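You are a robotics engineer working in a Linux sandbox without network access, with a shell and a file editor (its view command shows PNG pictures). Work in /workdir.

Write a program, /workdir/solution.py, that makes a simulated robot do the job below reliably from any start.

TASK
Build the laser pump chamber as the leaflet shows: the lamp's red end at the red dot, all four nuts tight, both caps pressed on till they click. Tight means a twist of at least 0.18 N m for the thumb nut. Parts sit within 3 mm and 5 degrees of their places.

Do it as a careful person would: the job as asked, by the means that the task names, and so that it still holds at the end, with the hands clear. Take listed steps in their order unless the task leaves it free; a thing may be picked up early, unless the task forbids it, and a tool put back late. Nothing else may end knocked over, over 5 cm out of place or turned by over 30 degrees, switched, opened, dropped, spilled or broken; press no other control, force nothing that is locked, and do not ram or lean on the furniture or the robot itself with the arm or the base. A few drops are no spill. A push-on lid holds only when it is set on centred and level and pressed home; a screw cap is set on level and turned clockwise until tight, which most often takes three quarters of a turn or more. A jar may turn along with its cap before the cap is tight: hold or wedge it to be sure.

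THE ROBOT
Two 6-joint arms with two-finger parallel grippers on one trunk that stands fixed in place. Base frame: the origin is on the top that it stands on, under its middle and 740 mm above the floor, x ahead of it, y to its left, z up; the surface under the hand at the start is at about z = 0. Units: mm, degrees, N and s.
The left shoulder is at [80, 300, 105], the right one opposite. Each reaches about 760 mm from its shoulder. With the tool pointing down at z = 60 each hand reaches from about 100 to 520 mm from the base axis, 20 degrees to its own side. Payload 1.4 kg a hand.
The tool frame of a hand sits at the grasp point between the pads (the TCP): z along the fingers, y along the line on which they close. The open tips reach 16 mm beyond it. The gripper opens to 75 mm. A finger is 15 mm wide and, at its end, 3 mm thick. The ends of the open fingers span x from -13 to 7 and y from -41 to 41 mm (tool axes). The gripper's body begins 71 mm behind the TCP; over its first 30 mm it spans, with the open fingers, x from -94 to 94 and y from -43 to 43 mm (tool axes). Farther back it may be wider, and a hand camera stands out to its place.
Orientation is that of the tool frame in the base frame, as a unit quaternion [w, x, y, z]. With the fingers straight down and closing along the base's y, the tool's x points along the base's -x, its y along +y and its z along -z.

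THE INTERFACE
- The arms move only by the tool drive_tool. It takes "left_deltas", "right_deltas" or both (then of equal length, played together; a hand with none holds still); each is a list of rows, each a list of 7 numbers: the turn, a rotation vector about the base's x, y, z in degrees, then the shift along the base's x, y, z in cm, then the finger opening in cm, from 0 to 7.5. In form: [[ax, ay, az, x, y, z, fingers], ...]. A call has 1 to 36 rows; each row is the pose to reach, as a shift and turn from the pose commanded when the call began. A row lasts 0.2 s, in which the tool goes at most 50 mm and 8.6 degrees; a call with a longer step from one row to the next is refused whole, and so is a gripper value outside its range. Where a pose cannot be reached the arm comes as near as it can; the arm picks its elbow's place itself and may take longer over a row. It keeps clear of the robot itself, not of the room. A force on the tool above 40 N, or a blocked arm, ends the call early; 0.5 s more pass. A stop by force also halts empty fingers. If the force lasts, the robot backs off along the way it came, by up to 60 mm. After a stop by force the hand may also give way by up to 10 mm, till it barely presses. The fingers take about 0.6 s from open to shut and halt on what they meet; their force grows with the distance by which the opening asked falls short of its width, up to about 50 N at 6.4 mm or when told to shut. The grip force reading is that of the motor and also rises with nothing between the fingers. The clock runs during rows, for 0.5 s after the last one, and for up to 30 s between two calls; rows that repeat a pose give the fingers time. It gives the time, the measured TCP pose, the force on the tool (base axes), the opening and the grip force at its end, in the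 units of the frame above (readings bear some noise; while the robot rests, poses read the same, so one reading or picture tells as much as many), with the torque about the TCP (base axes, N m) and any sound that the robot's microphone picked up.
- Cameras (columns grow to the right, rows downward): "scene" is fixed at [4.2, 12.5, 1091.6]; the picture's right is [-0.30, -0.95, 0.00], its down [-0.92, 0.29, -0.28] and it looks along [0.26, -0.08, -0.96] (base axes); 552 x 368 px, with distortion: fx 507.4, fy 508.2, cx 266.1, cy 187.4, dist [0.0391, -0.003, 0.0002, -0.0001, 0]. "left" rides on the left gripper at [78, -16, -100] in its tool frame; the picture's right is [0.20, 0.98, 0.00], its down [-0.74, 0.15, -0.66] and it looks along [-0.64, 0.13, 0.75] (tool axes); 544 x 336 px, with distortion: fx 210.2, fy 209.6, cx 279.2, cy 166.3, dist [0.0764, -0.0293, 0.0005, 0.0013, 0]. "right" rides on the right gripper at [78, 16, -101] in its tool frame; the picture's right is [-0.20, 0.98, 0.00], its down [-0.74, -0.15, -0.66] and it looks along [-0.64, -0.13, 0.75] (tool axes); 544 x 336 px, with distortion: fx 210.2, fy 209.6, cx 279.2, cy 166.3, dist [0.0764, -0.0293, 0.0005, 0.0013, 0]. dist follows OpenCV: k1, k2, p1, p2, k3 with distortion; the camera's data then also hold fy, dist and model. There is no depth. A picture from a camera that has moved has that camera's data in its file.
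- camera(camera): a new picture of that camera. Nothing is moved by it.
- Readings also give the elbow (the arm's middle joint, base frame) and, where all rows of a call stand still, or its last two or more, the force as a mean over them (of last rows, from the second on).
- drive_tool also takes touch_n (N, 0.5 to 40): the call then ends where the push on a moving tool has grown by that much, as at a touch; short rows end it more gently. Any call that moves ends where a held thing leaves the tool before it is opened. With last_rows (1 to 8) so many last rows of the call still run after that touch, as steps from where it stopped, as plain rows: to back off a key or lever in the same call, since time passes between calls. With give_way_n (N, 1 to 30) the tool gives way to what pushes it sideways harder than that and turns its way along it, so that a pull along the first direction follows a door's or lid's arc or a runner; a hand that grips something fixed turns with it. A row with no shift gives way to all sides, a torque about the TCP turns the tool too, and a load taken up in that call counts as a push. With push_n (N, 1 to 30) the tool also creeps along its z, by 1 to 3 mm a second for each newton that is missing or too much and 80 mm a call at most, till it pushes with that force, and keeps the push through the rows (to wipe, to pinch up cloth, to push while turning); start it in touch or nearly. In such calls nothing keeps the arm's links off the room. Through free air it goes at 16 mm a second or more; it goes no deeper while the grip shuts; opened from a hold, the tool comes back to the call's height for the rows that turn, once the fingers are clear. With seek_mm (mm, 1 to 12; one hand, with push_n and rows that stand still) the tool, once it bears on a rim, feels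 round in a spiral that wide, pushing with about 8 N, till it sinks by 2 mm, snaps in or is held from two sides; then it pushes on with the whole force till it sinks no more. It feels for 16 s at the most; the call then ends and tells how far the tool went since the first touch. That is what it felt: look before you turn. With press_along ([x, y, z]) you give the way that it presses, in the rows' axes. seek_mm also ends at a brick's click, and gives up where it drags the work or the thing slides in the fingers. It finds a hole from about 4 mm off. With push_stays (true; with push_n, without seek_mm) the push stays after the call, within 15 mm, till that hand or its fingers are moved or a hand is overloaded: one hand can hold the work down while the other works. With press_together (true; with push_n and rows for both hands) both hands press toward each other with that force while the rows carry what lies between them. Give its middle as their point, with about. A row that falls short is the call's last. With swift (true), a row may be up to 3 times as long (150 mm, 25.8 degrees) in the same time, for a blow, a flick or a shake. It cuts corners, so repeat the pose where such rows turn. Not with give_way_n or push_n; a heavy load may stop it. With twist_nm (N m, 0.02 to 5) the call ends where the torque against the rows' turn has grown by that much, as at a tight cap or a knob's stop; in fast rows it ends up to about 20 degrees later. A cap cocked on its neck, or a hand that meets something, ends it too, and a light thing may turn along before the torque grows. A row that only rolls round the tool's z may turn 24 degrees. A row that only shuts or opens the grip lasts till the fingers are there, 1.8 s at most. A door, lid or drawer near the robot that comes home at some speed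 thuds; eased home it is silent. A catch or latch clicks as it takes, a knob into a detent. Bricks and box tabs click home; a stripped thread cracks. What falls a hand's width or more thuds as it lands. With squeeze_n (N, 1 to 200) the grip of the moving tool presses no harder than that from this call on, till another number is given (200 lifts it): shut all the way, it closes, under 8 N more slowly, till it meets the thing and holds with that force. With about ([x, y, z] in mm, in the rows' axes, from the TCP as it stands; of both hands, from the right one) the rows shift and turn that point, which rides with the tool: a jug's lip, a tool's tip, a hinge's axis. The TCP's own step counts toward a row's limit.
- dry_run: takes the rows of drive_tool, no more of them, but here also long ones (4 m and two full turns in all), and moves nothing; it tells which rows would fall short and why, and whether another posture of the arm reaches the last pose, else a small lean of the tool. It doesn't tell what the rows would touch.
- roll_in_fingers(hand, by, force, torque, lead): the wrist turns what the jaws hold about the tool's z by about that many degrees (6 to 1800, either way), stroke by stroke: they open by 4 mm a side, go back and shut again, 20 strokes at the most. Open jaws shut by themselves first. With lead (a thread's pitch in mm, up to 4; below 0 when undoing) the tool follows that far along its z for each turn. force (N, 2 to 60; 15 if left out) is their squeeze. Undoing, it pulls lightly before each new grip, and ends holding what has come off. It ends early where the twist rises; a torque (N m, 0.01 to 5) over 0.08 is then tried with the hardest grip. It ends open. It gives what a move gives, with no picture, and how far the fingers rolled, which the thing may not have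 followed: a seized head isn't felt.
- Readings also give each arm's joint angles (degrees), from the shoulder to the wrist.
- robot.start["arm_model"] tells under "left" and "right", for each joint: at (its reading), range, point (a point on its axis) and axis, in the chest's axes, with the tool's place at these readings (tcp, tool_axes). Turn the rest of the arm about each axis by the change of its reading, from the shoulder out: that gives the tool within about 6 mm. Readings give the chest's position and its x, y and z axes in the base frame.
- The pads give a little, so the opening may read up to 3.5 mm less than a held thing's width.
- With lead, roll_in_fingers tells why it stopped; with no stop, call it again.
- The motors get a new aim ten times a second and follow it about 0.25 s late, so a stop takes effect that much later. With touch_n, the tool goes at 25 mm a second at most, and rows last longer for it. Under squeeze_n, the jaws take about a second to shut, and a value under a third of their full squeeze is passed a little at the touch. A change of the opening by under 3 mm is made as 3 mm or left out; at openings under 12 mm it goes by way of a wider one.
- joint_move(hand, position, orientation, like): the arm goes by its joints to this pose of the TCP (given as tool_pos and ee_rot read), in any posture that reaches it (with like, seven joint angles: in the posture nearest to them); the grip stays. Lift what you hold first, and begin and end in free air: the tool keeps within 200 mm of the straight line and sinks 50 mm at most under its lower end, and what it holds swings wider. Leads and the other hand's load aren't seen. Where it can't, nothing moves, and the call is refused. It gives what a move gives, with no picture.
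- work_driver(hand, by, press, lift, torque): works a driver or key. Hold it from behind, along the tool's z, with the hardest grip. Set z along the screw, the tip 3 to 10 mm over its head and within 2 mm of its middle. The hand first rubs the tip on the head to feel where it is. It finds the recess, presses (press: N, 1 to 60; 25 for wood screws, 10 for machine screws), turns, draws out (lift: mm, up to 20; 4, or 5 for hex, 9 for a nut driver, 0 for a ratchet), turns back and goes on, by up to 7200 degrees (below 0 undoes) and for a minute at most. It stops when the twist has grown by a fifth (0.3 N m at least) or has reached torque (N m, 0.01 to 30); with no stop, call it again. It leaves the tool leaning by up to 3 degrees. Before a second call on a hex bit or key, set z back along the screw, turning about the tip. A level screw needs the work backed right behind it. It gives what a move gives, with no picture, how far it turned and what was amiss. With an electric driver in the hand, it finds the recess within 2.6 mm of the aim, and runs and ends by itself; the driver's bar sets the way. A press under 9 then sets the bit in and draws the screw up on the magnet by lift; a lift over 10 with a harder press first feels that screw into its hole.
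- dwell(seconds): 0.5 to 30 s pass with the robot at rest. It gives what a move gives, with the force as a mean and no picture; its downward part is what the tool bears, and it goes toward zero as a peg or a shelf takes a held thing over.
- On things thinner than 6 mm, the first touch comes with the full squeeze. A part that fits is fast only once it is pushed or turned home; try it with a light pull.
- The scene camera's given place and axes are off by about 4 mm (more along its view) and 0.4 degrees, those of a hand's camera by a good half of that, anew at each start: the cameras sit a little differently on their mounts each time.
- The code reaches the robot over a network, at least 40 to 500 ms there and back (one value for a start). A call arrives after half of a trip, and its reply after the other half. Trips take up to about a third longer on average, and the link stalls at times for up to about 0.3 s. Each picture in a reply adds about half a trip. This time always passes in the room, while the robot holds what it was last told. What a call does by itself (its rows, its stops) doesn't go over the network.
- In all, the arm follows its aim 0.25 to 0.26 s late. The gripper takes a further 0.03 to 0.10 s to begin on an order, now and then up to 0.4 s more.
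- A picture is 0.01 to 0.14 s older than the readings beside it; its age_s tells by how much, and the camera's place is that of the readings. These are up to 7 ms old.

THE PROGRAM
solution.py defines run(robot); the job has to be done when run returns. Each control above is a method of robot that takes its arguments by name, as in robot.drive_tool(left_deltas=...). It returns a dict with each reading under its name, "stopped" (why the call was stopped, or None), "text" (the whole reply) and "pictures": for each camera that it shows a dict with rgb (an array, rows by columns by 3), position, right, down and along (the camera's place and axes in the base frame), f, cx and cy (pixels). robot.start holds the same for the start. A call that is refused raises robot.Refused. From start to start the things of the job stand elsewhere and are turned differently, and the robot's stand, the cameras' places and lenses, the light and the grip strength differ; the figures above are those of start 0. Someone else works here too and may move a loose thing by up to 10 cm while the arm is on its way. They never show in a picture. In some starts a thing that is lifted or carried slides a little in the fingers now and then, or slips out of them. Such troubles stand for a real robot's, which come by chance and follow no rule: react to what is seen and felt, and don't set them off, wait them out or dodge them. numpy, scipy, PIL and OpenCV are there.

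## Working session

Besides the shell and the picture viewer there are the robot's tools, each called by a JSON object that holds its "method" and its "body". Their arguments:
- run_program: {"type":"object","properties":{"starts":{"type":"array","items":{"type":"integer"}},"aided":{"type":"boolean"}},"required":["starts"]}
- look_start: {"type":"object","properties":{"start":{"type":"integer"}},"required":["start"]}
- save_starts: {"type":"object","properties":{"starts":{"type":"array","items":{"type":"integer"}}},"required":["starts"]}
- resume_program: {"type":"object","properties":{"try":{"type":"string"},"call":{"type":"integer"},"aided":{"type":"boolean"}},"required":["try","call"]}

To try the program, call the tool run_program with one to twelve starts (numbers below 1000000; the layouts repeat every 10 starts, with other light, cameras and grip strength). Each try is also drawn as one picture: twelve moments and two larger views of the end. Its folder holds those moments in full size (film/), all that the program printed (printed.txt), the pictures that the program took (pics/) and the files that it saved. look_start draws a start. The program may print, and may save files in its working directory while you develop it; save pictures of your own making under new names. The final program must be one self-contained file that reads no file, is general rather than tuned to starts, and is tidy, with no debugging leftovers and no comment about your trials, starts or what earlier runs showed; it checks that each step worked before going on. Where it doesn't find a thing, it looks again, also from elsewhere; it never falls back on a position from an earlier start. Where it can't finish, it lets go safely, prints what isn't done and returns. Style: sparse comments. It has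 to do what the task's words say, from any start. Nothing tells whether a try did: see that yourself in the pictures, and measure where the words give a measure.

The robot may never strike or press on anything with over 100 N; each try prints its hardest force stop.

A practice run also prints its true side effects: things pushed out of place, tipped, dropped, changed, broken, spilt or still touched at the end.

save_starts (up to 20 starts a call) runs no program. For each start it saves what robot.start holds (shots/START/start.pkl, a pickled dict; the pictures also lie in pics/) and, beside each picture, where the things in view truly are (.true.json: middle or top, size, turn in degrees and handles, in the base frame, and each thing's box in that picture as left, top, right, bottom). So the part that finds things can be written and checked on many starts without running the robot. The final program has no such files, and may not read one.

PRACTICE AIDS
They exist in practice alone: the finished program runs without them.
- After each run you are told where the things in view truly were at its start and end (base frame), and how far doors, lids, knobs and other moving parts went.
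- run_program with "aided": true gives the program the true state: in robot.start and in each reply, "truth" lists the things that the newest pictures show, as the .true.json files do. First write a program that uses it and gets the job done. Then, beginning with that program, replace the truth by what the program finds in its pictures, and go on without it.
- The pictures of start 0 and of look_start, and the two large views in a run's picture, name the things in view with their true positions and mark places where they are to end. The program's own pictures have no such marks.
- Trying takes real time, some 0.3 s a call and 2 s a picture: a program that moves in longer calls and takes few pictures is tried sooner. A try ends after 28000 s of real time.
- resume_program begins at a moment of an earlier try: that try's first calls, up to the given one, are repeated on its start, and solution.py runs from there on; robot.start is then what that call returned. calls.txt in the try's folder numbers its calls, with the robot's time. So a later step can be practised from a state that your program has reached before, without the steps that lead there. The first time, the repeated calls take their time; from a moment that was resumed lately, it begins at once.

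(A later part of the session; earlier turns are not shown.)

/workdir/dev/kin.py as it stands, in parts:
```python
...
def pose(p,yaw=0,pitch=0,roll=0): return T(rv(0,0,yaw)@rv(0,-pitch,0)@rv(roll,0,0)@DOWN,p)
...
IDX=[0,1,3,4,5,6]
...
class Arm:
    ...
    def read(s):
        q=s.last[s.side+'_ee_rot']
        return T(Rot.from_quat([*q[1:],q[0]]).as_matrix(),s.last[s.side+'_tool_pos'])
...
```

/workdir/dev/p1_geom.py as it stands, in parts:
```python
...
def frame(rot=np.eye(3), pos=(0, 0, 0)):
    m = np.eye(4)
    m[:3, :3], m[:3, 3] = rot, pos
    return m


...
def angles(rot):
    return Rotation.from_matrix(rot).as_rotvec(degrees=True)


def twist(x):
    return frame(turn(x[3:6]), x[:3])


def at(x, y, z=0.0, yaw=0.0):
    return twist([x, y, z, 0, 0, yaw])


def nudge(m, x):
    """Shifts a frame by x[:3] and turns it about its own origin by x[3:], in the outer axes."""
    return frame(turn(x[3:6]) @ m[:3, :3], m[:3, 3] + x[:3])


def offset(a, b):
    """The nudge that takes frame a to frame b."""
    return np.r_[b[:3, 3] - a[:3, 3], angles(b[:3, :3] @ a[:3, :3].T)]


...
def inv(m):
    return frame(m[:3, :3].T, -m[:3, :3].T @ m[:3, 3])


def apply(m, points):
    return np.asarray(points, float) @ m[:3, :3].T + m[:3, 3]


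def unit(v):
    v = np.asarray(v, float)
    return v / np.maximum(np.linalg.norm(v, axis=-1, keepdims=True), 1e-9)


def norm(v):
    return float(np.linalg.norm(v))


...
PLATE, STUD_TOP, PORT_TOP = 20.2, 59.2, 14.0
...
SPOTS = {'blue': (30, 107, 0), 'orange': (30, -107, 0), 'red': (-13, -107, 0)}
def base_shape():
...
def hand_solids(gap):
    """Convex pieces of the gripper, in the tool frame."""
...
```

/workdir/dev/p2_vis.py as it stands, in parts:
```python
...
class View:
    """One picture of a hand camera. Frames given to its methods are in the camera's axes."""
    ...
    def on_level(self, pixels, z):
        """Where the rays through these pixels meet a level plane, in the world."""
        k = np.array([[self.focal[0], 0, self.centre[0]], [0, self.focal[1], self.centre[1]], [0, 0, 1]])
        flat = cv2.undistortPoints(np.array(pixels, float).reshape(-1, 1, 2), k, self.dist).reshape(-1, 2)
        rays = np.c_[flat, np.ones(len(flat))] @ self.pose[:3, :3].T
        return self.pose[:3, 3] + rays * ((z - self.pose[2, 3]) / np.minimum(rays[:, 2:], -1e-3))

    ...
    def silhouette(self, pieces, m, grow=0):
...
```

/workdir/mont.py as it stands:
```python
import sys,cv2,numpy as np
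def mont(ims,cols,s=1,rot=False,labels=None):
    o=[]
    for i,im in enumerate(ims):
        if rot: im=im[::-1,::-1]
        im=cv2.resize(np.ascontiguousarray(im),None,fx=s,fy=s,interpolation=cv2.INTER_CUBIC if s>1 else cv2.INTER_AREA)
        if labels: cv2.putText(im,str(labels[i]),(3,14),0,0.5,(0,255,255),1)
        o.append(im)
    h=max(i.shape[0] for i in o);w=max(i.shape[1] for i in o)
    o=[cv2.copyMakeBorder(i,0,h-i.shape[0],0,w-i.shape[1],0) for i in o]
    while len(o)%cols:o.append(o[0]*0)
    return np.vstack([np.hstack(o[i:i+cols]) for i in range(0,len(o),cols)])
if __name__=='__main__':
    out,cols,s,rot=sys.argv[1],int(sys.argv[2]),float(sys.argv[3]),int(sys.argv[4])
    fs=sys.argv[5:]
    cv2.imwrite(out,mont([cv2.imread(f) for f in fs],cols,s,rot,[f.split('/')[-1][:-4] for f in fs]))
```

View /workdir/v/a.png

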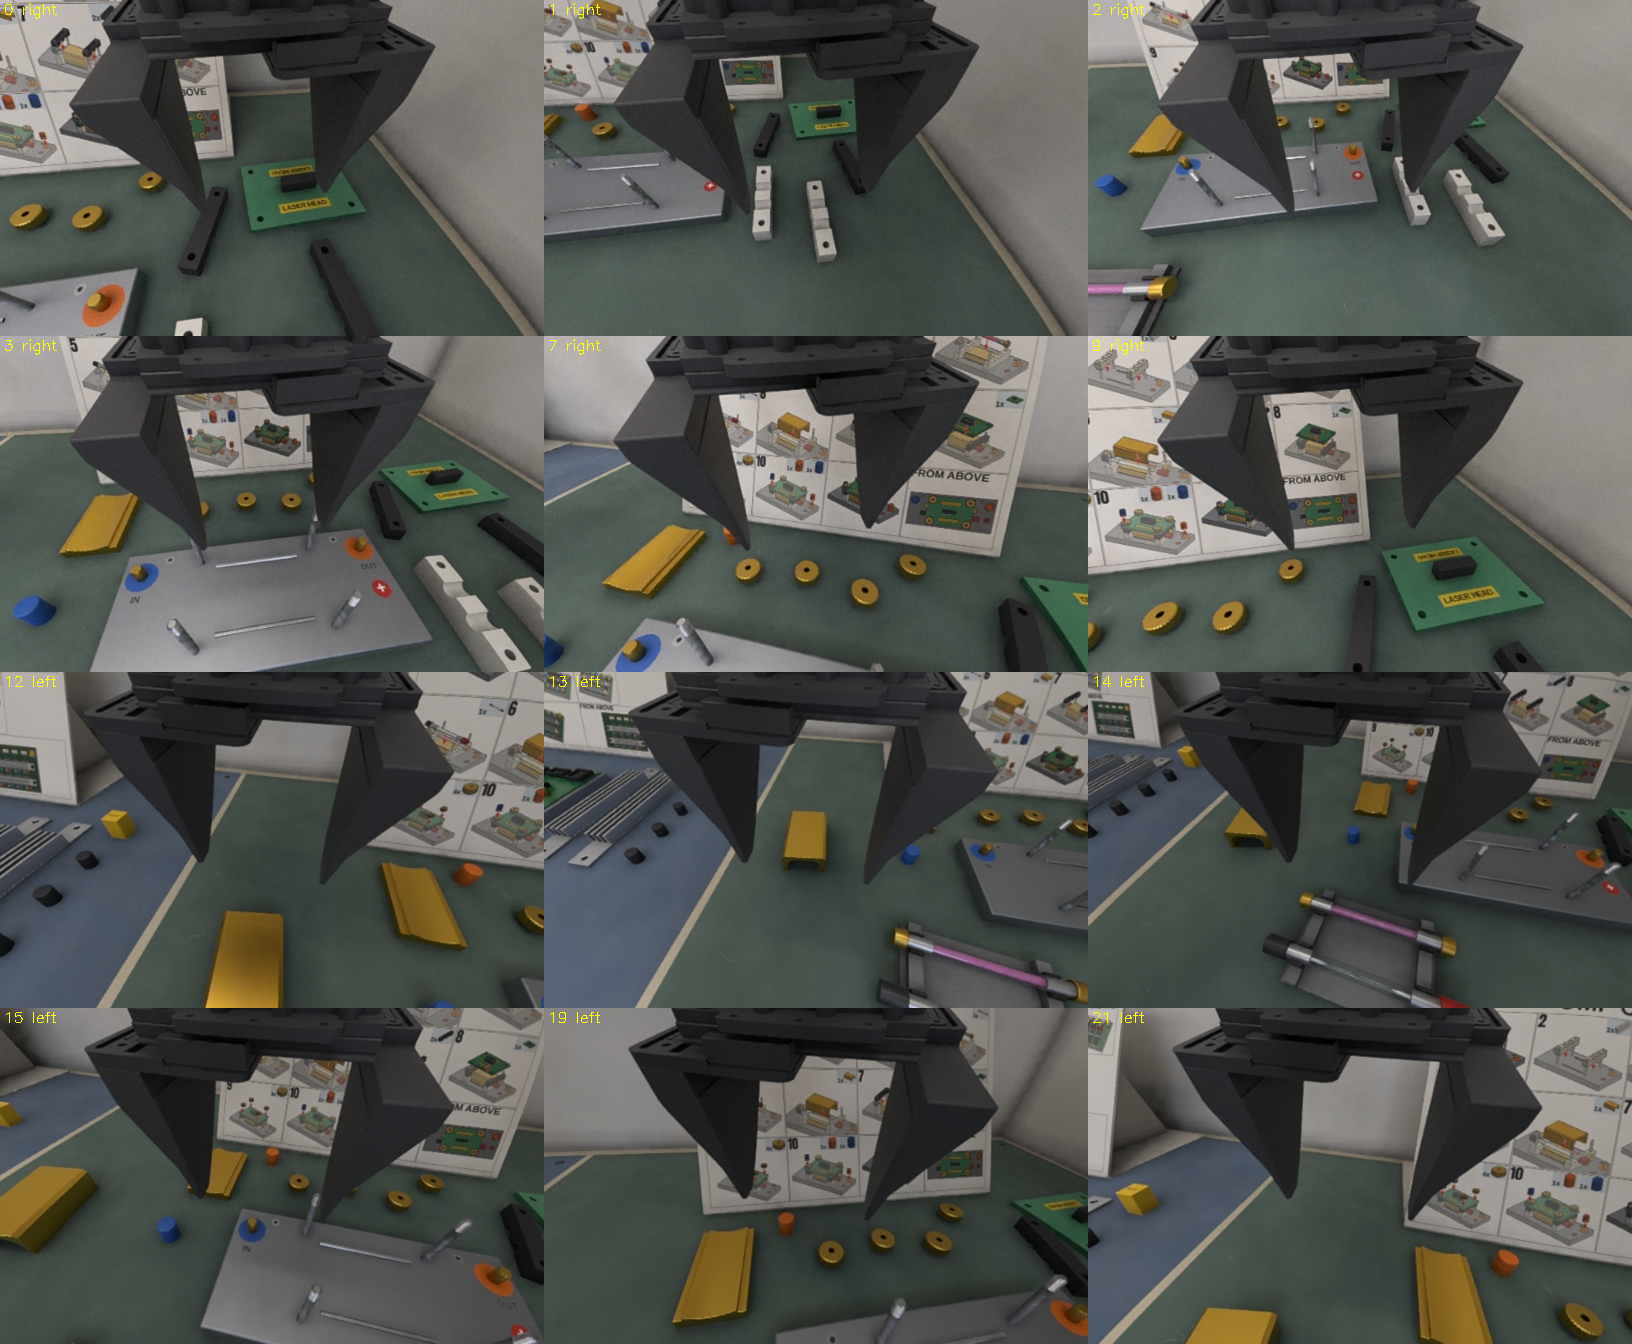

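```bash
cd /workdir && cat > /tmp/t2.py <<'E'
import sys;sys.path.insert(0,'/workdir/dev');sys.path.insert(0,'/workdir')
exec(open('dev/p1_geom.py').read()+open('dev/p2_vis.py').read())
from kin import Kin,IDX
import pickle,time
from mont import mont
np.set_printoptions(suppress=True,linewidth=200)
S=[0,1,2,3,4,5,6,17,18,19]
cal=pickle.load(open('/tmp/cal.pkl','rb'))
base=base_shape();out={};rng=np.random.default_rng(0);ims=[]
for s in S:
    st,log=pickle.load(open(f'runs/005_start{s}/log.pkl','rb'))
    for side in ('right','left'):
        LL=[l for l in log if l[1]==side and l[0]=='base']
        def tool(r):q=r[side+'_ee_rot'];return frame(Rotation.from_quat([*q[1:],q[0]]).as_matrix(),r[side+'_tool_pos'])
        M=cal[s,side][0]
        l=LL[0];v=View(l[3]);v.pose=tool(l[2])@M
        im=cv2.GaussianBlur(v.image,(0,0),.8)+4
        r,g,b=im.transpose(2,0,1)
        line=f'{s} {side} '
        for name,m in (('blue',(b>1.7*r)&(b>1.35*g)),('orange',(r>1.6*g)&(r<2.6*g)&(g>1.4*b)),('red',(r>2.2*g)&(g<1.35*b))):
            n,lab,stt,c=cv2.connectedComponentsWithStats(m.astype(np.uint8))
            for i in range(1,n):
                p=v.on_level(c[i],PLATE)[0]
                if stt[i,4]>40 and abs(p[0]-350)<100 and abs(p[1])<200:line+=f'{name}{p[:2].round()}:{stt[i,4]} '
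        print(line)
        ims.append(l[3]['rgb'][...,::-1])
cv2.imwrite('v/a.png',mont(ims,4,.75,True,[f'{s}' for s in S for _ in 'ab']))
E
python3 /tmp/t2.py
```

```text
0 right blue[369. 115.]:518 blue[447.  89.]:340 orange[ 356. -102.]:390 orange[446. 134.]:413 red[ 315. -101.]:154 
0 left blue[361.  87.]:267 blue[446.  74.]:216 orange[ 375. -133.]:700 orange[439. 116.]:199 red[257. 189.]:918 red[ 330. -133.]:244 
1 right blue[363.  48.]:371 blue[438.  37.]:89 orange[ 358. -163.]:326 red[ 316. -163.]:98 
1 left blue[359.  66.]:313 blue[442.  60.]:224 orange[ 358. -138.]:599 red[ 322. -137.]:52 
2 right blue[357. 141.]:887 blue[366.  59.]:470 orange[ 351. -151.]:348 red[ 310. -150.]:133 
2 left blue[343. 147.]:446 blue[357.  66.]:330 orange[ 361. -142.]:652 red[ 325. -144.]:75 
3 right blue[363. 110.]:504 blue[417. 112.]:433 orange[ 363. -101.]:329 red[ 321. -102.]:116 
3 left blue[362.  95.]:313 blue[416.  99.]:259 orange[ 366. -123.]:668 red[ 322. -123.]:271 red[304. 197.]:614 
4 right blue[362.  43.]:383 orange[ 357. -168.]:327 orange[424.  44.]:257 red[ 316. -168.]:128 
4 left blue[362.  49.]:337 orange[ 361. -169.]:717 orange[432.  55.]:209 red[ 320. -165.]:86 
5 right blue[362.  61.]:464 blue[448.  72.]:324 orange[ 364. -152.]:313 red[ 322. -153.]:111 
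5 left blue[360.  50.]:320 blue[446.  60.]:219 orange[ 364. -172.]:684 red[ 324. -169.]:78 
6 right blue[361. 112.]:572 blue[442. 114.]:387 orange[ 362. -103.]:314 red[ 320. -105.]:101 
6 left blue[359.  90.]:290 blue[442.  94.]:216 orange[ 369. -129.]:689 red[ 325. -129.]:260 red[295. 125.]:609 
17 right blue[354. 114.]:691 blue[410.  79.]:482 orange[ 364. -100.]:314 red[ 322. -103.]:103 
17 left blue[363. 112.]:298 blue[412.  77.]:181 orange[354. -96.]:535 red[314. -96.]:215 
18 right blue[364. 115.]:561 blue[427.  41.]:316 orange[ 356. -102.]:352 orange[439. 113.]:338 red[ 315. -103.]:152 
18 left blue[358. 104.]:291 blue[420.  36.]:258 orange[ 354. -110.]:752 orange[429. 104.]:210 red[ 315. -110.]:209 
19 right blue[362. 168.]:701 blue[373. 117.]:491 orange[ 361. -100.]:357 red[319. -99.]:132 
19 left blue[343. 163.]:441 blue[358. 111.]:305 orange[369. -99.]:562 red[ 328. -103.]:243 
```

View /workdir/v/a.png

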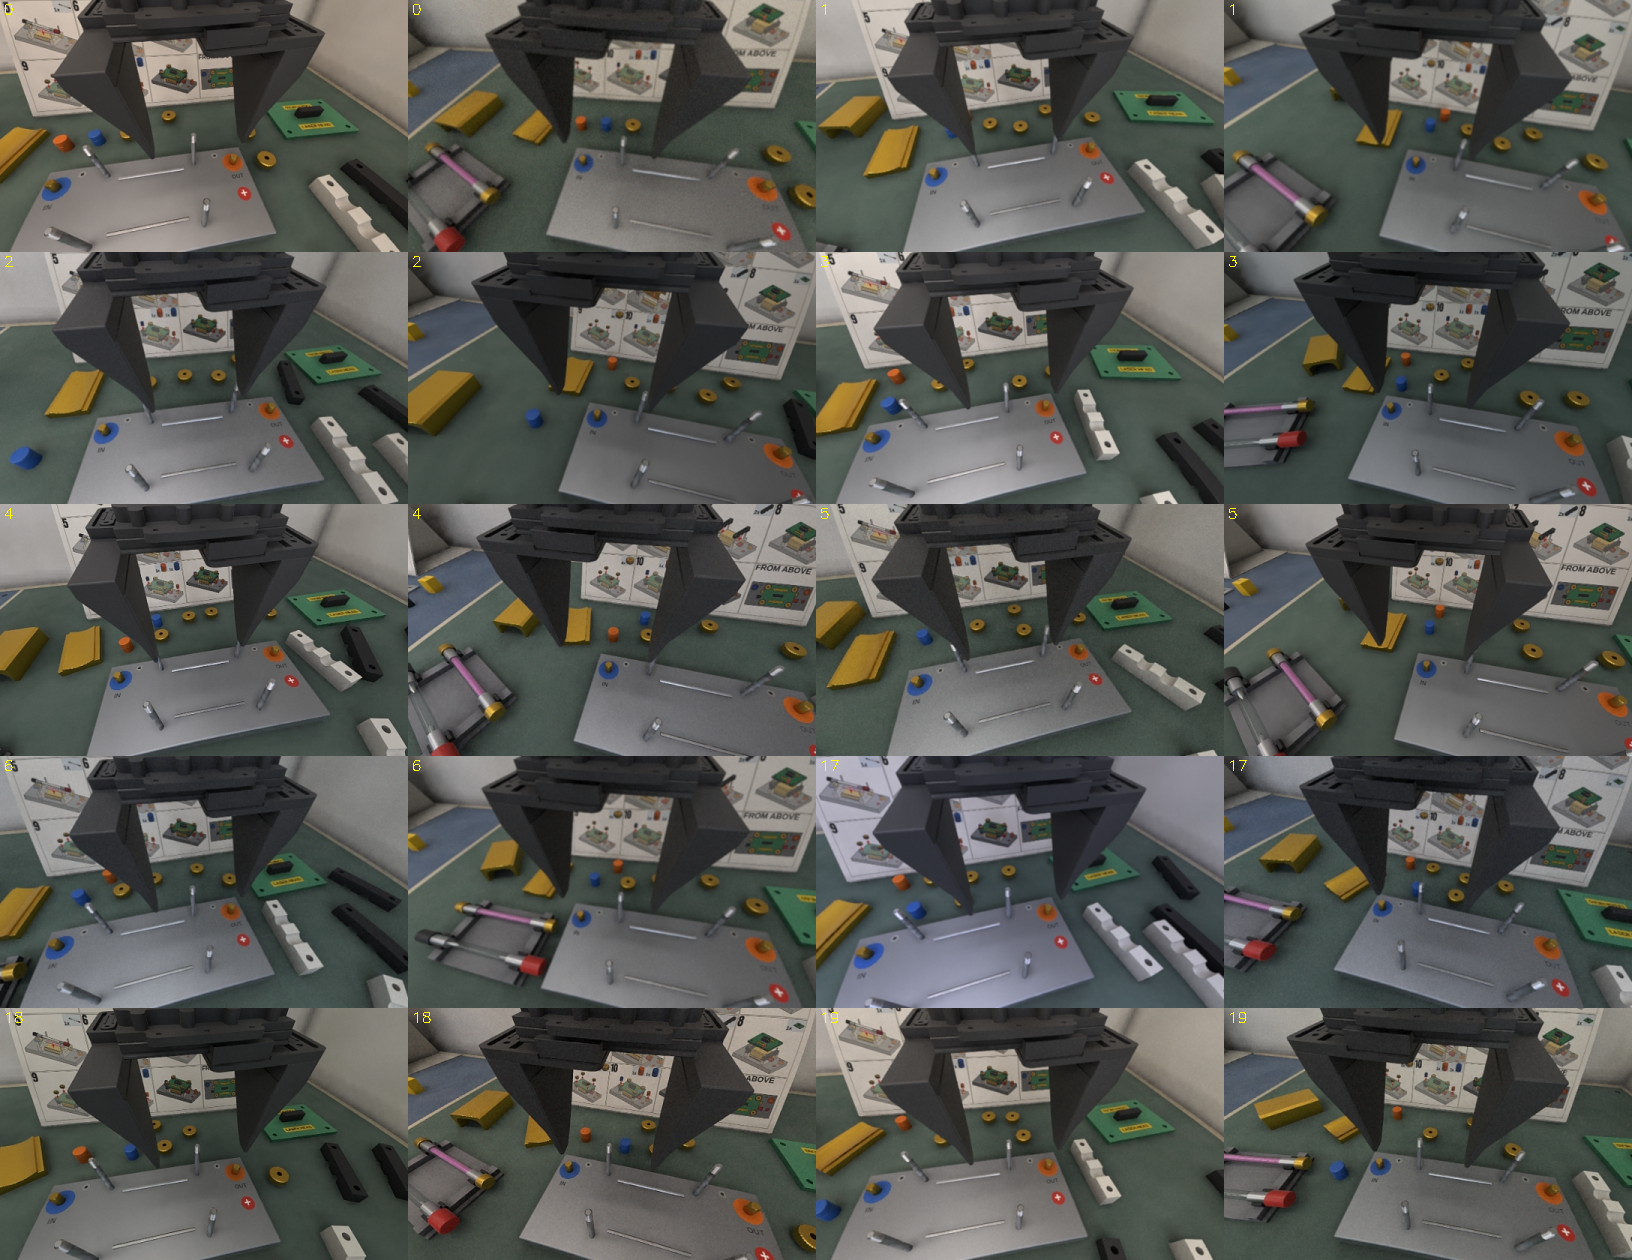

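```bash
cd /workdir && python3 -c "
import pickle,numpy as np
np.set_printoptions(suppress=True,linewidth=200,precision=3)
for s in (0,7,13):
  st=pickle.load(open(f'shots/{s}/start.pkl','rb'))
  if s==0:
    print(st.keys());print(st['text'][:1500])
  for side in ('left','right'):
    m=st['arm_model'][side]
    if s==0:
      for k in m:print(k,np.array(m[k]).tolist())
  print(st['chest position'],st['chest axes'],st['left_tool_pos'],st['right_tool_pos'])
for s in range(20):
  st=pickle.load(open(f'shots/{s}/start.pkl','rb'));print(s,st['chest position'],st['left_tool_pos'],st['right_tool_pos'],st['arm_model']['left']['point'][0])
"
```

```text
dict_keys(['stopped', 'text', 'clock', 'left_tool_pos', 'left_ee_rot', 'left_contact_force', 'left_moment', 'left_finger_gap', 'left_grip_force', 'left_joint angles', 'left_elbow', 'right_tool_pos', 'right_ee_rot', 'right_contact_force', 'right_moment', 'right_finger_gap', 'right_grip_force', 'right_joint angles', 'right_elbow', 'chest position', 'chest axes', 'pictures', 'arm_model'])
clock: 0.0
left_tool_pos: [398.3, 296.5, 104.6]
left_ee_rot: [-0.005, 0.0, 1.0, -0.003]
left_contact_force: [0.4, 0.3, 0.0]
left_moment: [0.01, -0.02, -0.01]
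left_finger_gap: 75.0
left_grip_force: 0.0
left_joint angles: [0.4, 25.2, 0.0, 78.5, 76.9, 89.7, 0.4]
left_elbow: [192.1, 299.1, 344.0]
right_tool_pos: [396.8, -296.8, 121.9]
right_ee_rot: [-0.012, 0.0, 1.0, 0.002]
right_contact_force: [-0.2, -0.5, 0.5]
right_moment: [0.02, 0.0, 0.01]
right_finger_gap: 75.0
right_grip_force: 0.1
right_joint angles: [0.4, 25.8, 0.0, 73.8, 81.8, 89.8, 0.4]
right_elbow: [195.1, -298.9, 342.9]
chest position: [0.1, 0.0, 104.9]
chest axes: [[1.0, 0.0, 0.0], [0.0, 1.0, 0.0], [0.0, 0.0, 1.0]]
at [0.41, 25.2, 0.0, 78.46, 76.92, 89.74, 0.38]
range [[-148.0, 173.0], [-88.0, 118.0], [0.0, 0.0], [2.0, 175.0], [-88.0, 88.0], [2.0, 178.0], [-118.0, 118.0]]
point [[60.0, 300.0, -40.9], [80.0, 299.8, 0.0], [80.0, 299.8, 0.0], [192.4, 299.0, 238.9], [444.6, 297.3, 239.4], [483.4, 297.0, 165.0], [443.5, 297.1, 130.1]]
axis [[0.0, 0.0, -1.0], [0.0071, 1.0, 0.0], [0.0, 0.0, 0.0], [0.0071, 1.0, 0.0], [0.0071, 1.0, 0.0], [0.9999, -0.0071, -0.01], [0.0101, 0.0044, 0.9999]]
slides [False, False, False, False, False, False, False]
tcp [398.2, 296.6, -0.5]
tool_axes [[-1.0, 0.0004, 0.0101], [0.0003, 1.0, -0.0044], [-0.0101, -0.0044, -0.9999]]
at [0.39, 25.84, 0.0, 73.76, 81.8, 89.82, 0.43]
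range [[-148.0, 173.0], [-88.0, 118.0], [0.0, 0.0], [2.0, 175.0], [-88.0, 88.0], [2.0, 178.0], [-118.0, 118.0]]
point [[60.0, -300.0, -40.9], [80.0, -299.8, 0.0], [80.0, -299.8, 0.0], [195.1, -299.1, 237.6], [446.6, -297.3, 255.9], [484.3, -297.1, 181.0], [444.0, -297.3, 146.7]]
axis [[0.0, 0.0, 1.0], [-0.0068, 1.0, 0.0], [0.0, 0.0, 0.0], [-0.0068, 1.0, 0.0], [-0.0068, 1.0, 0.0], [-0.9997, -0.0068, 0.0244], [-0.0244, 0.0031, -0.9997]]
slides [False, False, False, False, False, False, False]
tcp [396.8, -296.8, 16.8]
tool_axes [[-0.9997, 0.0007, 0.0244], [0.0008, 1.0, 0.003], [-0.0244, 0.0031, -0.9997]]
[0.1, 0.0, 104.9] [[1.0, 0.0, 0.0], [0.0, 1.0, 0.0], [0.0, 0.0, 1.0]] [398.3, 296.5, 104.6] [396.8, -296.8, 121.9]
[-0.0, 0.1, 105.1] [[1.0, 0.0, 0.0], [0.0, 1.0, 0.0], [0.0, 0.0, 1.0]] [395.8, 296.8, 117.2] [397.5, -296.6, 122.4]
[0.1, -0.2, 105.0] [[1.0, 0.0, 0.0], [0.0, 1.0, 0.0], [0.0, 0.0, 1.0]] [398.3, 296.7, 117.4] [396.8, -296.4, 121.8]
0 [0.1, 0.0, 104.9] [398.3, 296.5, 104.6] [396.8, -296.8, 121.9] [60.0, 300.0, -40.9]
1 [-0.1, -0.1, 105.2] [393.1, 296.5, 117.9] [395.2, -296.6, 122.5] [60.0, 300.0, -40.9]
2 [-0.1, 0.1, 104.9] [393.8, 296.7, 117.5] [396.5, -296.7, 121.8] [60.0, 300.0, -40.9]
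3 [0.2, -0.1, 105.1] [398.1, 296.7, 117.2] [397.2, -296.5, 121.9] [60.0, 300.0, -40.9]
4 [0.1, -0.0, 105.1] [396.9, 296.5, 118.1] [392.6, -296.6, 124.0] [60.0, 300.0, -40.9]
5 [0.0, -0.0, 104.9] [397.3, 296.5, 117.1] [396.5, -296.7, 121.8] [60.0, 300.0, -40.9]
6 [-0.1, -0.0, 105.2] [397.4, 296.2, 111.6] [396.5, -296.7, 121.7] [60.0, 300.0, -40.9]
7 [-0.0, 0.1, 105.1] [395.8, 296.8, 117.2] [397.5, -296.6, 122.4] [60.0, 300.0, -40.9]
8 [-0.1, 0.1, 105.2] [396.8, 296.7, 117.3] [396.7, -296.9, 122.2] [60.0, 300.0, -40.9]
9 [0.0, 0.1, 105.1] [395.9, 296.6, 117.4] [397.6, -296.6, 122.0] [60.0, 300.0, -40.9]
10 [-0.0, -0.1, 105.0] [398.4, 296.4, 104.5] [397.3, -296.8, 121.6] [60.0, 300.0, -40.9]
11 [0.1, -0.2, 105.0] [393.1, 296.6, 117.9] [395.8, -296.8, 122.5] [60.0, 300.0, -40.9]
12 [-0.0, 0.1, 105.0] [393.6, 296.7, 117.8] [396.2, -297.0, 122.2] [60.0, 300.0, -40.9]
13 [0.1, -0.2, 105.0] [398.3, 296.7, 117.4] [396.8, -296.4, 121.8] [60.0, 300.0, -40.9]
14 [0.0, -0.2, 104.8] [397.2, 296.5, 118.4] [392.8, -296.7, 124.4] [60.0, 300.0, -40.9]
15 [-0.1, 0.1, 105.0] [397.6, 296.4, 117.0] [396.9, -296.6, 121.9] [60.0, 300.0, -40.9]
16 [-0.0, 0.0, 105.3] [397.7, 296.3, 111.3] [397.0, -296.4, 121.8] [60.0, 300.0, -40.9]
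17 [0.1, -0.1, 105.0] [396.1, 296.5, 117.0] [397.0, -296.4, 122.2] [60.0, 300.0, -40.9]
18 [-0.1, 0.0, 104.9] [396.7, 296.7, 117.3] [396.7, -296.4, 122.3] [60.0, 300.0, -40.9]
19 [0.1, -0.1, 105.0] [395.6, 296.4, 117.3] [397.4, -296.4, 122.0] [60.0, 300.0, -40.9]
```

```bash
cd /workdir && cat > dev/p3_kin.py <<'E'


# ---------------------------------------------------------------- kinematics

class Chain:
    """An arm's kinematics, with the errors of its readings as learnt from sightings of the base."""

    # Joint offsets, sag of joints 2 to 5 under gravity, a shift of the whole arm, a turn of the camera.
    TYPICAL = np.array([0, -1.4, 0, 0, 0, 0, -0.7, 0, -0.8, -0.45, 0, 0, 0, 0, 0, 0])
    SPREAD = np.array([0.7, 0.7, 0.7, 2, 2, 2, 0.2, 0.2, 0.3, 0.3, 3, 3, 1, 0.2, 0.2, 0.2])

    def __init__(self, start, side):
        model = start['arm_model'][side]
        ranges = np.array(model['range'], float)
        self.joints = np.flatnonzero(ranges[:, 1] > ranges[:, 0])
        self.low, self.high = ranges[self.joints].T
        self.home = np.array(model['at'], float)[self.joints]
        chest = frame(np.array(start['chest axes']).T, start['chest position'])
        self.points = apply(chest, model['point'])[self.joints]
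        self.axes = unit(np.array(model['axis'])[self.joints] @ chest[:3, :3].T)
        self.tool = chest @ frame(Rotation.from_matrix(np.array(model['tool_axes']).T).as_matrix(), model['tcp'])
        self.screws = np.zeros((6, 4, 4))
        for screw, axis, point in zip(self.screws, self.axes, self.points):
            screw[:3, :3], screw[:3, 3] = np.cross(np.eye(3), axis), np.cross(point, axis)
        self.errors = self.TYPICAL.copy()
        self.sightings = []

    def nominal(self, q):
        """Tool frames as the motors tell them, and their Jacobians, for rows of joint angles."""
        m = np.tile(np.eye(4), (len(q), 1, 1))
        axes, points = [], []
        for screw, axis, point, a in zip(self.screws, self.axes, self.points, np.radians(q - self.home).T):
            axes.append(m[:, :3, :3] @ axis)
            points.append(m[:, :3, :3] @ point + m[:, :3, 3])
            a = a[:, None, None]
            m = m @ (np.eye(4) + np.sin(a) * screw + (1 - np.cos(a)) * (screw @ screw))
        m = m @ self.tool
        axes = np.array(axes)
        return m, np.dstack([np.radians(np.cross(axes, m[:, :3, 3] - points)), axes]).transpose(1, 2, 0)

    def actual(self, q, errors=None):
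        errors = self.errors if errors is None else errors
        sag = self.nominal(q)[1][:, 2] / 4 * np.r_[0, errors[6:10], 0]
        m, jac = self.nominal(q + errors[:6] + sag)
        return at(*errors[10:13]) @ m @ twist(np.r_[0, 0, 0, errors[13:]]), jac

    def solve(self, goals, forward=None, start=None, firmness=4.0, margin=2.5):
        """Joint angles for these tool frames, and by how much each is missed.

        With little firmness the tool leans where a joint would pass its limit.
        """
        goals, forward = np.array(goals), forward or self.actual
        q = np.tile(self.home if start is None else start, (len(goals), 1))
        weight = np.r_[1, 1, 1, [firmness] * 3]
        for _ in range(25):
            m, jac = forward(q)
            miss = offsets(m, goals)
            jac = jac * weight[:, None]
            over = q - np.clip(q, self.low + margin, self.high - margin)
            normal = jac.transpose(0, 2, 1) @ jac + np.eye(6) * (0.01 + 2000 * (over != 0))[:, None]
            pull = jac.transpose(0, 2, 1) @ (miss * weight)[..., None] - 2000 * over[..., None]
            step = np.linalg.solve(normal, pull)[..., 0]
            q = q + step * 25 / np.maximum(25, np.abs(step).max(1, keepdims=True))
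            if np.abs(step).max() < 0.003:
                break
        return q, np.abs(offsets(forward(q)[0], goals)).max(1)

    def learn(self, q, seen):
        """Refits the errors; the newest sighting counts most."""
        self.sightings.append((q, seen))
        qs, poses = (np.array(a) for a in zip(*self.sightings))
        weight = np.tile([1.0, 1, 1, 5, 5, 5], (len(qs), 1))
        weight[:-1] *= min(1, math.sqrt(6 / len(qs)))
        weight[-1] *= 4

        def residuals(errors):
            miss = offsets(self.actual(qs, errors)[0], poses) * weight
            return np.r_[miss.ravel(), (errors - self.TYPICAL) / self.SPREAD]
        self.errors = least_squares(residuals, self.errors, x_scale=self.SPREAD, max_nfev=6).x
E
python3 - <<'E'
import re
s=open('/workdir/dev/p1_geom.py').read()
s=s.replace('''    return np.r_[b[:3, 3] - a[:3, 3], angles(b[:3, :3] @ a[:3, :3].T)]
''','''    return np.concatenate([b[..., :3, 3] - a[..., :3, 3],
                           angles(b[..., :3, :3] @ a[..., :3, :3].swapaxes(-1, -2))], -1)
''')
open('/workdir/dev/p1_geom.py','w').write(s)
s=open('/workdir/dev/p3_kin.py').read().replace('offsets(','offset(')
open('/workdir/dev/p3_kin.py','w').write(s)
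E
cat > dev/lab.py <<'E'
import sys,glob,pickle,time
sys.path.insert(0,'/workdir/dev');sys.path.insert(0,'/workdir')
for f in sorted(glob.glob('/workdir/dev/p[0-9]_*.py')):exec(compile(open(f).read(),f,'exec'))
from mont import mont
np.set_printoptions(suppress=True,linewidth=200,precision=2)
S=[0,1,2,3,4,5,6,17,18,19]
def tool(r,side):q=r[side+'_ee_rot'];return frame(Rotation.from_quat([*q[1:],q[0]]).as_matrix(),r[side+'_tool_pos'])
E
cat > /tmp/t2.py <<'E'
exec(open('/workdir/dev/lab.py').read())
cal=pickle.load(open('/tmp/cal.pkl','rb'))
base=base_shape();out={};rng=np.random.default_rng(0)
for s in S:
    st,log=pickle.load(open(f'runs/005_start{s}/log.pkl','rb'))
    B=at(335,-50 if s in (1,2,4,5) else 0,PLATE)
    for side in ('right','left'):
        LL=[l for l in log if l[1]==side and l[0]=='base']+[l for l in log if l[1]==side and l[0]=='table'][1:3]
        M=cal[s,side][0];c=Chain(st,side);res=[];print(s,side,end=' ');t0=time.time()
        for k,l in enumerate(LL):
            q,miss=c.solve([tool(l[2],side)],c.nominal,np.array(l[2][side+'_joint angles'])[c.joints],margin=-5)
            v=View(l[3]);v.free&=~v.silhouette(hand_solids(75),inv(M),3);v.pose=c.actual(q)[0][0]@M
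            f=lambda x:[(base,inv(v.pose)@nudge(B,x),True)]
            x0=np.zeros(6)
            if k==0:
                im=cv2.GaussianBlur(v.image,(0,0),.8)+4;r,g,b=im.transpose(2,0,1);P=[]
                for name,m in (('blue',(b>1.7*r)&(b>1.35*g)),('orange',(r>1.6*g)&(r<2.6*g)&(g>1.4*b))):
                    n,lab,stt,cc=cv2.connectedComponentsWithStats(m.astype(np.uint8))
                    p=v.on_level(cc[1:][stt[1:,4]>100],PLATE);P.append(p[np.argmin(np.linalg.norm(p-apply(B,SPOTS[name]),axis=1))])
                d=P[0]-P[1];G=at(*(P[0]+P[1])/2,np.degrees(np.arctan2(-d[0],d[1])))@at(-30,0);x0=offset(B,G)
            cand=[]
            for j in range(80):
                cand.append(v.fit(f,[30,30,10,4,4,4],(12,8,5,3,2),x0+(j>0)*rng.normal(size=6)*([3,3,4,2,2,1.5] if k==0 else [3,3,3,1,1,1])))
                if cand[-1][1]>.68 or (k and j>12):break
            x,g=max(cand,key=lambda r:r[1])
            x,g=v.fit(f,[30,30,10,4,4,4],(3,2,2),x)
            seen=B@inv(nudge(B,x))@v.pose@inv(M)
            print(f'{g:.2f}/{j}/{norm(x[:3]):.1f}',end=' ')
            if g>.5:res.append((q[0],seen,g));c.learn(q[0],seen)
        print(c.errors.round(1),round(time.time()-t0,1));out[s,side]=(M,res,c,B)
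pickle.dump({k:(v[0],v[1],v[2].errors,v[3]) for k,v in out.items()},open('/tmp/cal2.pkl','wb'))
E
python3 /tmp/t2.py
```

```text
0 right 0.81/0/7.8 0.79/0/1.2 0.85/0/0.9 0.84/0/1.2 0.80/0/2.6 0.83/0/2.8 0.86/0/3.0 0.84/0/2.0 [ 0.7 -0.4  0.   0.7  1.9 -1.3 -0.3  0.  -0.8 -0.5  5.2  1.6 -0.1  0.  -0.1 -0. ] 0.5
0 left 0.69/5/20.0 0.73/0/1.5 0.63/13/1.9 0.65/13/2.1 0.63/13/3.4 0.70/0/3.7 0.63/13/1.8 0.63/13/3.0 [ 0.3  1.  -0.4  4.3  0.  -1.3  0.1  0.1 -0.8 -0.6 19.8  4.1  0.1 -0.  -0.   0.1] 1.7
1 right 0.80/0/6.2 0.75/0/0.8 0.80/0/1.4 0.78/0/1.0 0.77/0/1.2 0.76/0/1.8 0.80/0/4.0 0.77/0/1.3 [ 0.1 -0.4 -0.2 -1.3  0.  -1.6 -0.3  0.  -0.8 -0.4 -4.3  1.3 -0.3  0.1  0.  -0.1] 0.5
1 left 0.64/79/9.8 0.79/0/0.6 0.59/13/2.1 0.60/13/2.0 0.63/13/2.5 0.63/13/2.6 0.65/13/5.6 0.65/13/1.6 [ 0.1  0.8 -1.9 -1.  -0.6  0.  -0.2  0.3 -0.4 -0.4 -8.8  3.4  0.8 -0.3  0.  -0. ] 3.4
2 right 0.82/0/5.6 0.78/0/0.9 0.83/0/1.4 0.83/0/1.2 0.80/0/1.4 0.82/0/1.7 0.85/0/1.6 0.81/0/0.5 [ 0.6 -0.5  0.   0.4  1.8 -2.7 -0.3  0.  -0.8 -0.5  4.5  3.  -0.2  0.1 -0.  -0. ] 0.5
2 left 0.73/0/9.4 0.82/0/0.5 0.68/0/2.9 0.66/13/1.3 0.67/13/2.0 0.71/0/2.2 0.69/0/9.3 0.69/0/3.0 [ 0.6 -0.1 -0.4 -2.4  1.  -0.3 -0.3  0.1 -0.6 -0.4 -8.7  0.4  0.1 -0.2  0.  -0. ] 0.9
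3 right 0.81/0/5.1 0.76/0/0.8 0.81/0/1.2 0.84/0/0.9 0.80/0/2.0 0.81/0/2.7 0.84/0/1.7 0.85/0/1.0 [-0.2 -0.1 -0.2  1.4 -0.8  0.1 -0.2  0.  -0.8 -0.5  7.8 -1.3 -0.1  0.1 -0.  -0. ] 0.5
3 left 0.75/0/12.1 0.84/0/1.2 0.73/0/2.8 0.74/0/0.8 0.67/13/3.7 0.80/0/3.3 0.72/0/5.7 0.75/0/3.4 [ 0.3  0.5 -0.1  2.2  0.8  0.9 -0.1  0.1 -0.6 -0.5 10.7  2.5  0.2  0.   0.2  0. ] 0.7
4 right 0.85/0/10.0 0.82/0/0.4 0.83/0/2.2 0.82/0/1.5 0.84/0/1.3 0.82/0/1.5 0.86/0/3.1 0.85/0/0.9 [ 0.4 -0.9  0.3 -2.6  0.1 -1.8 -0.3  0.  -0.7 -0.4 -7.1  1.3 -0.5  0.1 -0.  -0. ] 0.5
4 left 0.80/0/9.1 0.87/0/1.4 0.75/0/2.4 0.77/0/1.3 0.74/0/2.8 0.76/0/2.9 0.81/0/3.1 0.74/0/3.6 [ 0.   1.7 -2.2  3.2 -0.2  1.8 -0.1  0.4 -0.1 -0.4  5.9  6.   1.6 -0.5  0.2 -0.1] 0.5
5 right 0.82/0/4.6 0.76/0/1.1 0.83/0/2.1 0.82/0/0.8 0.74/0/2.0 0.82/0/2.0 0.85/0/3.2 0.81/0/1.7 [ 0.1 -0.4  0.3  1.   0.2  1.3 -0.3 -0.  -0.8 -0.4  6.9 -0.2 -0.2  0.   0.  -0. ] 0.5
5 left 0.79/0/10.7 0.88/0/0.8 0.76/0/2.8 0.75/0/0.9 0.75/0/3.4 0.77/0/3.5 0.77/0/8.9 0.73/0/4.1 [ 0.1  2.1 -2.3  2.7  0.4  0.7 -0.1  0.4  0.  -0.3  3.2  5.   1.9 -0.5  0.2 -0.1] 0.5
6 right 0.75/0/6.3 0.75/0/0.6 0.79/0/1.8 0.81/0/0.8 0.76/0/3.0 0.79/0/3.2 0.85/0/5.7 0.82/0/2.8 [ 0.2  0.1 -0.3  0.9  1.   1.7 -0.2  0.  -0.8 -0.5  3.1  0.8  0.   0.1 -0.2 -0. ] 0.5
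6 left 0.71/7/16.5 0.77/0/0.7 0.68/0/2.5 0.67/13/1.6 0.63/13/4.0 0.73/0/3.5 0.66/13/3.5 0.66/13/3.0 [ 0.5  1.  -0.7  3.3  1.1  0.   0.1  0.1 -0.6 -0.6 13.3  3.4  0.4 -0.1  0.   0. ] 1.5
17 right 0.75/0/7.5 0.74/0/1.2 0.77/0/1.8 0.78/0/1.0 0.77/0/2.0 0.75/0/2.5 0.81/0/2.8 0.79/0/1.5 [-0.1  0.2 -0.2  1.7  0.1  3.5 -0.1  0.  -0.7 -0.5  8.1 -2.7  0.   0.  -0.   0. ] 0.5
17 left 0.73/0/7.2 0.81/0/0.7 0.70/0/2.0 0.72/0/0.3 0.67/13/1.5 0.75/0/2.1 0.75/0/6.0 0.73/0/2.4 [ 0.1  0.4 -1.  -0.9 -0.3  2.2 -0.1  0.1 -0.5 -0.5 -5.2  3.3  0.2 -0.1 -0.1 -0. ] 0.7
18 right 0.82/0/8.2 0.79/0/0.6 0.87/0/1.4 0.85/0/0.3 0.80/0/2.0 0.82/0/2.5 0.86/0/3.9 0.86/0/2.0 [ 0.9 -0.4  0.   0.3  2.7 -0.  -0.3  0.  -0.7 -0.5  3.   2.2 -0.   0.  -0.1 -0. ] 0.5
18 left 0.83/0/7.5 0.88/0/0.8 0.76/0/2.0 0.79/0/0.7 0.68/10/1.5 0.83/0/1.8 0.78/0/2.6 0.80/0/1.5 [ 0.4 -0.3 -0.2  0.   1.9  2.6 -0.3  0.1 -0.6 -0.4  1.1 -0.3  0.1 -0.2 -0.  -0. ] 0.6
19 right 0.80/0/10.1 0.75/0/0.8 0.81/0/2.0 0.81/0/1.1 0.80/0/2.5 0.80/0/2.6 0.84/0/5.0 0.83/0/3.0 [-0.4  0.3  0.   2.  -0.2 -2.3 -0.2  0.  -0.8 -0.5  9.3  3.2 -0.1  0.1  0.1 -0.1] 0.5
19 left 0.77/0/4.1 0.84/0/0.9 0.77/0/2.3 0.78/0/1.2 0.68/13/2.5 0.81/0/2.3 0.75/0/2.6 0.79/0/0.9 [ 0.2 -0.7  0.1 -0.9  0.1 -2.4 -0.4  0.  -0.6 -0.4 -1.2 -1.2 -0.1 -0.1  0.1  0. ] 0.6
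```

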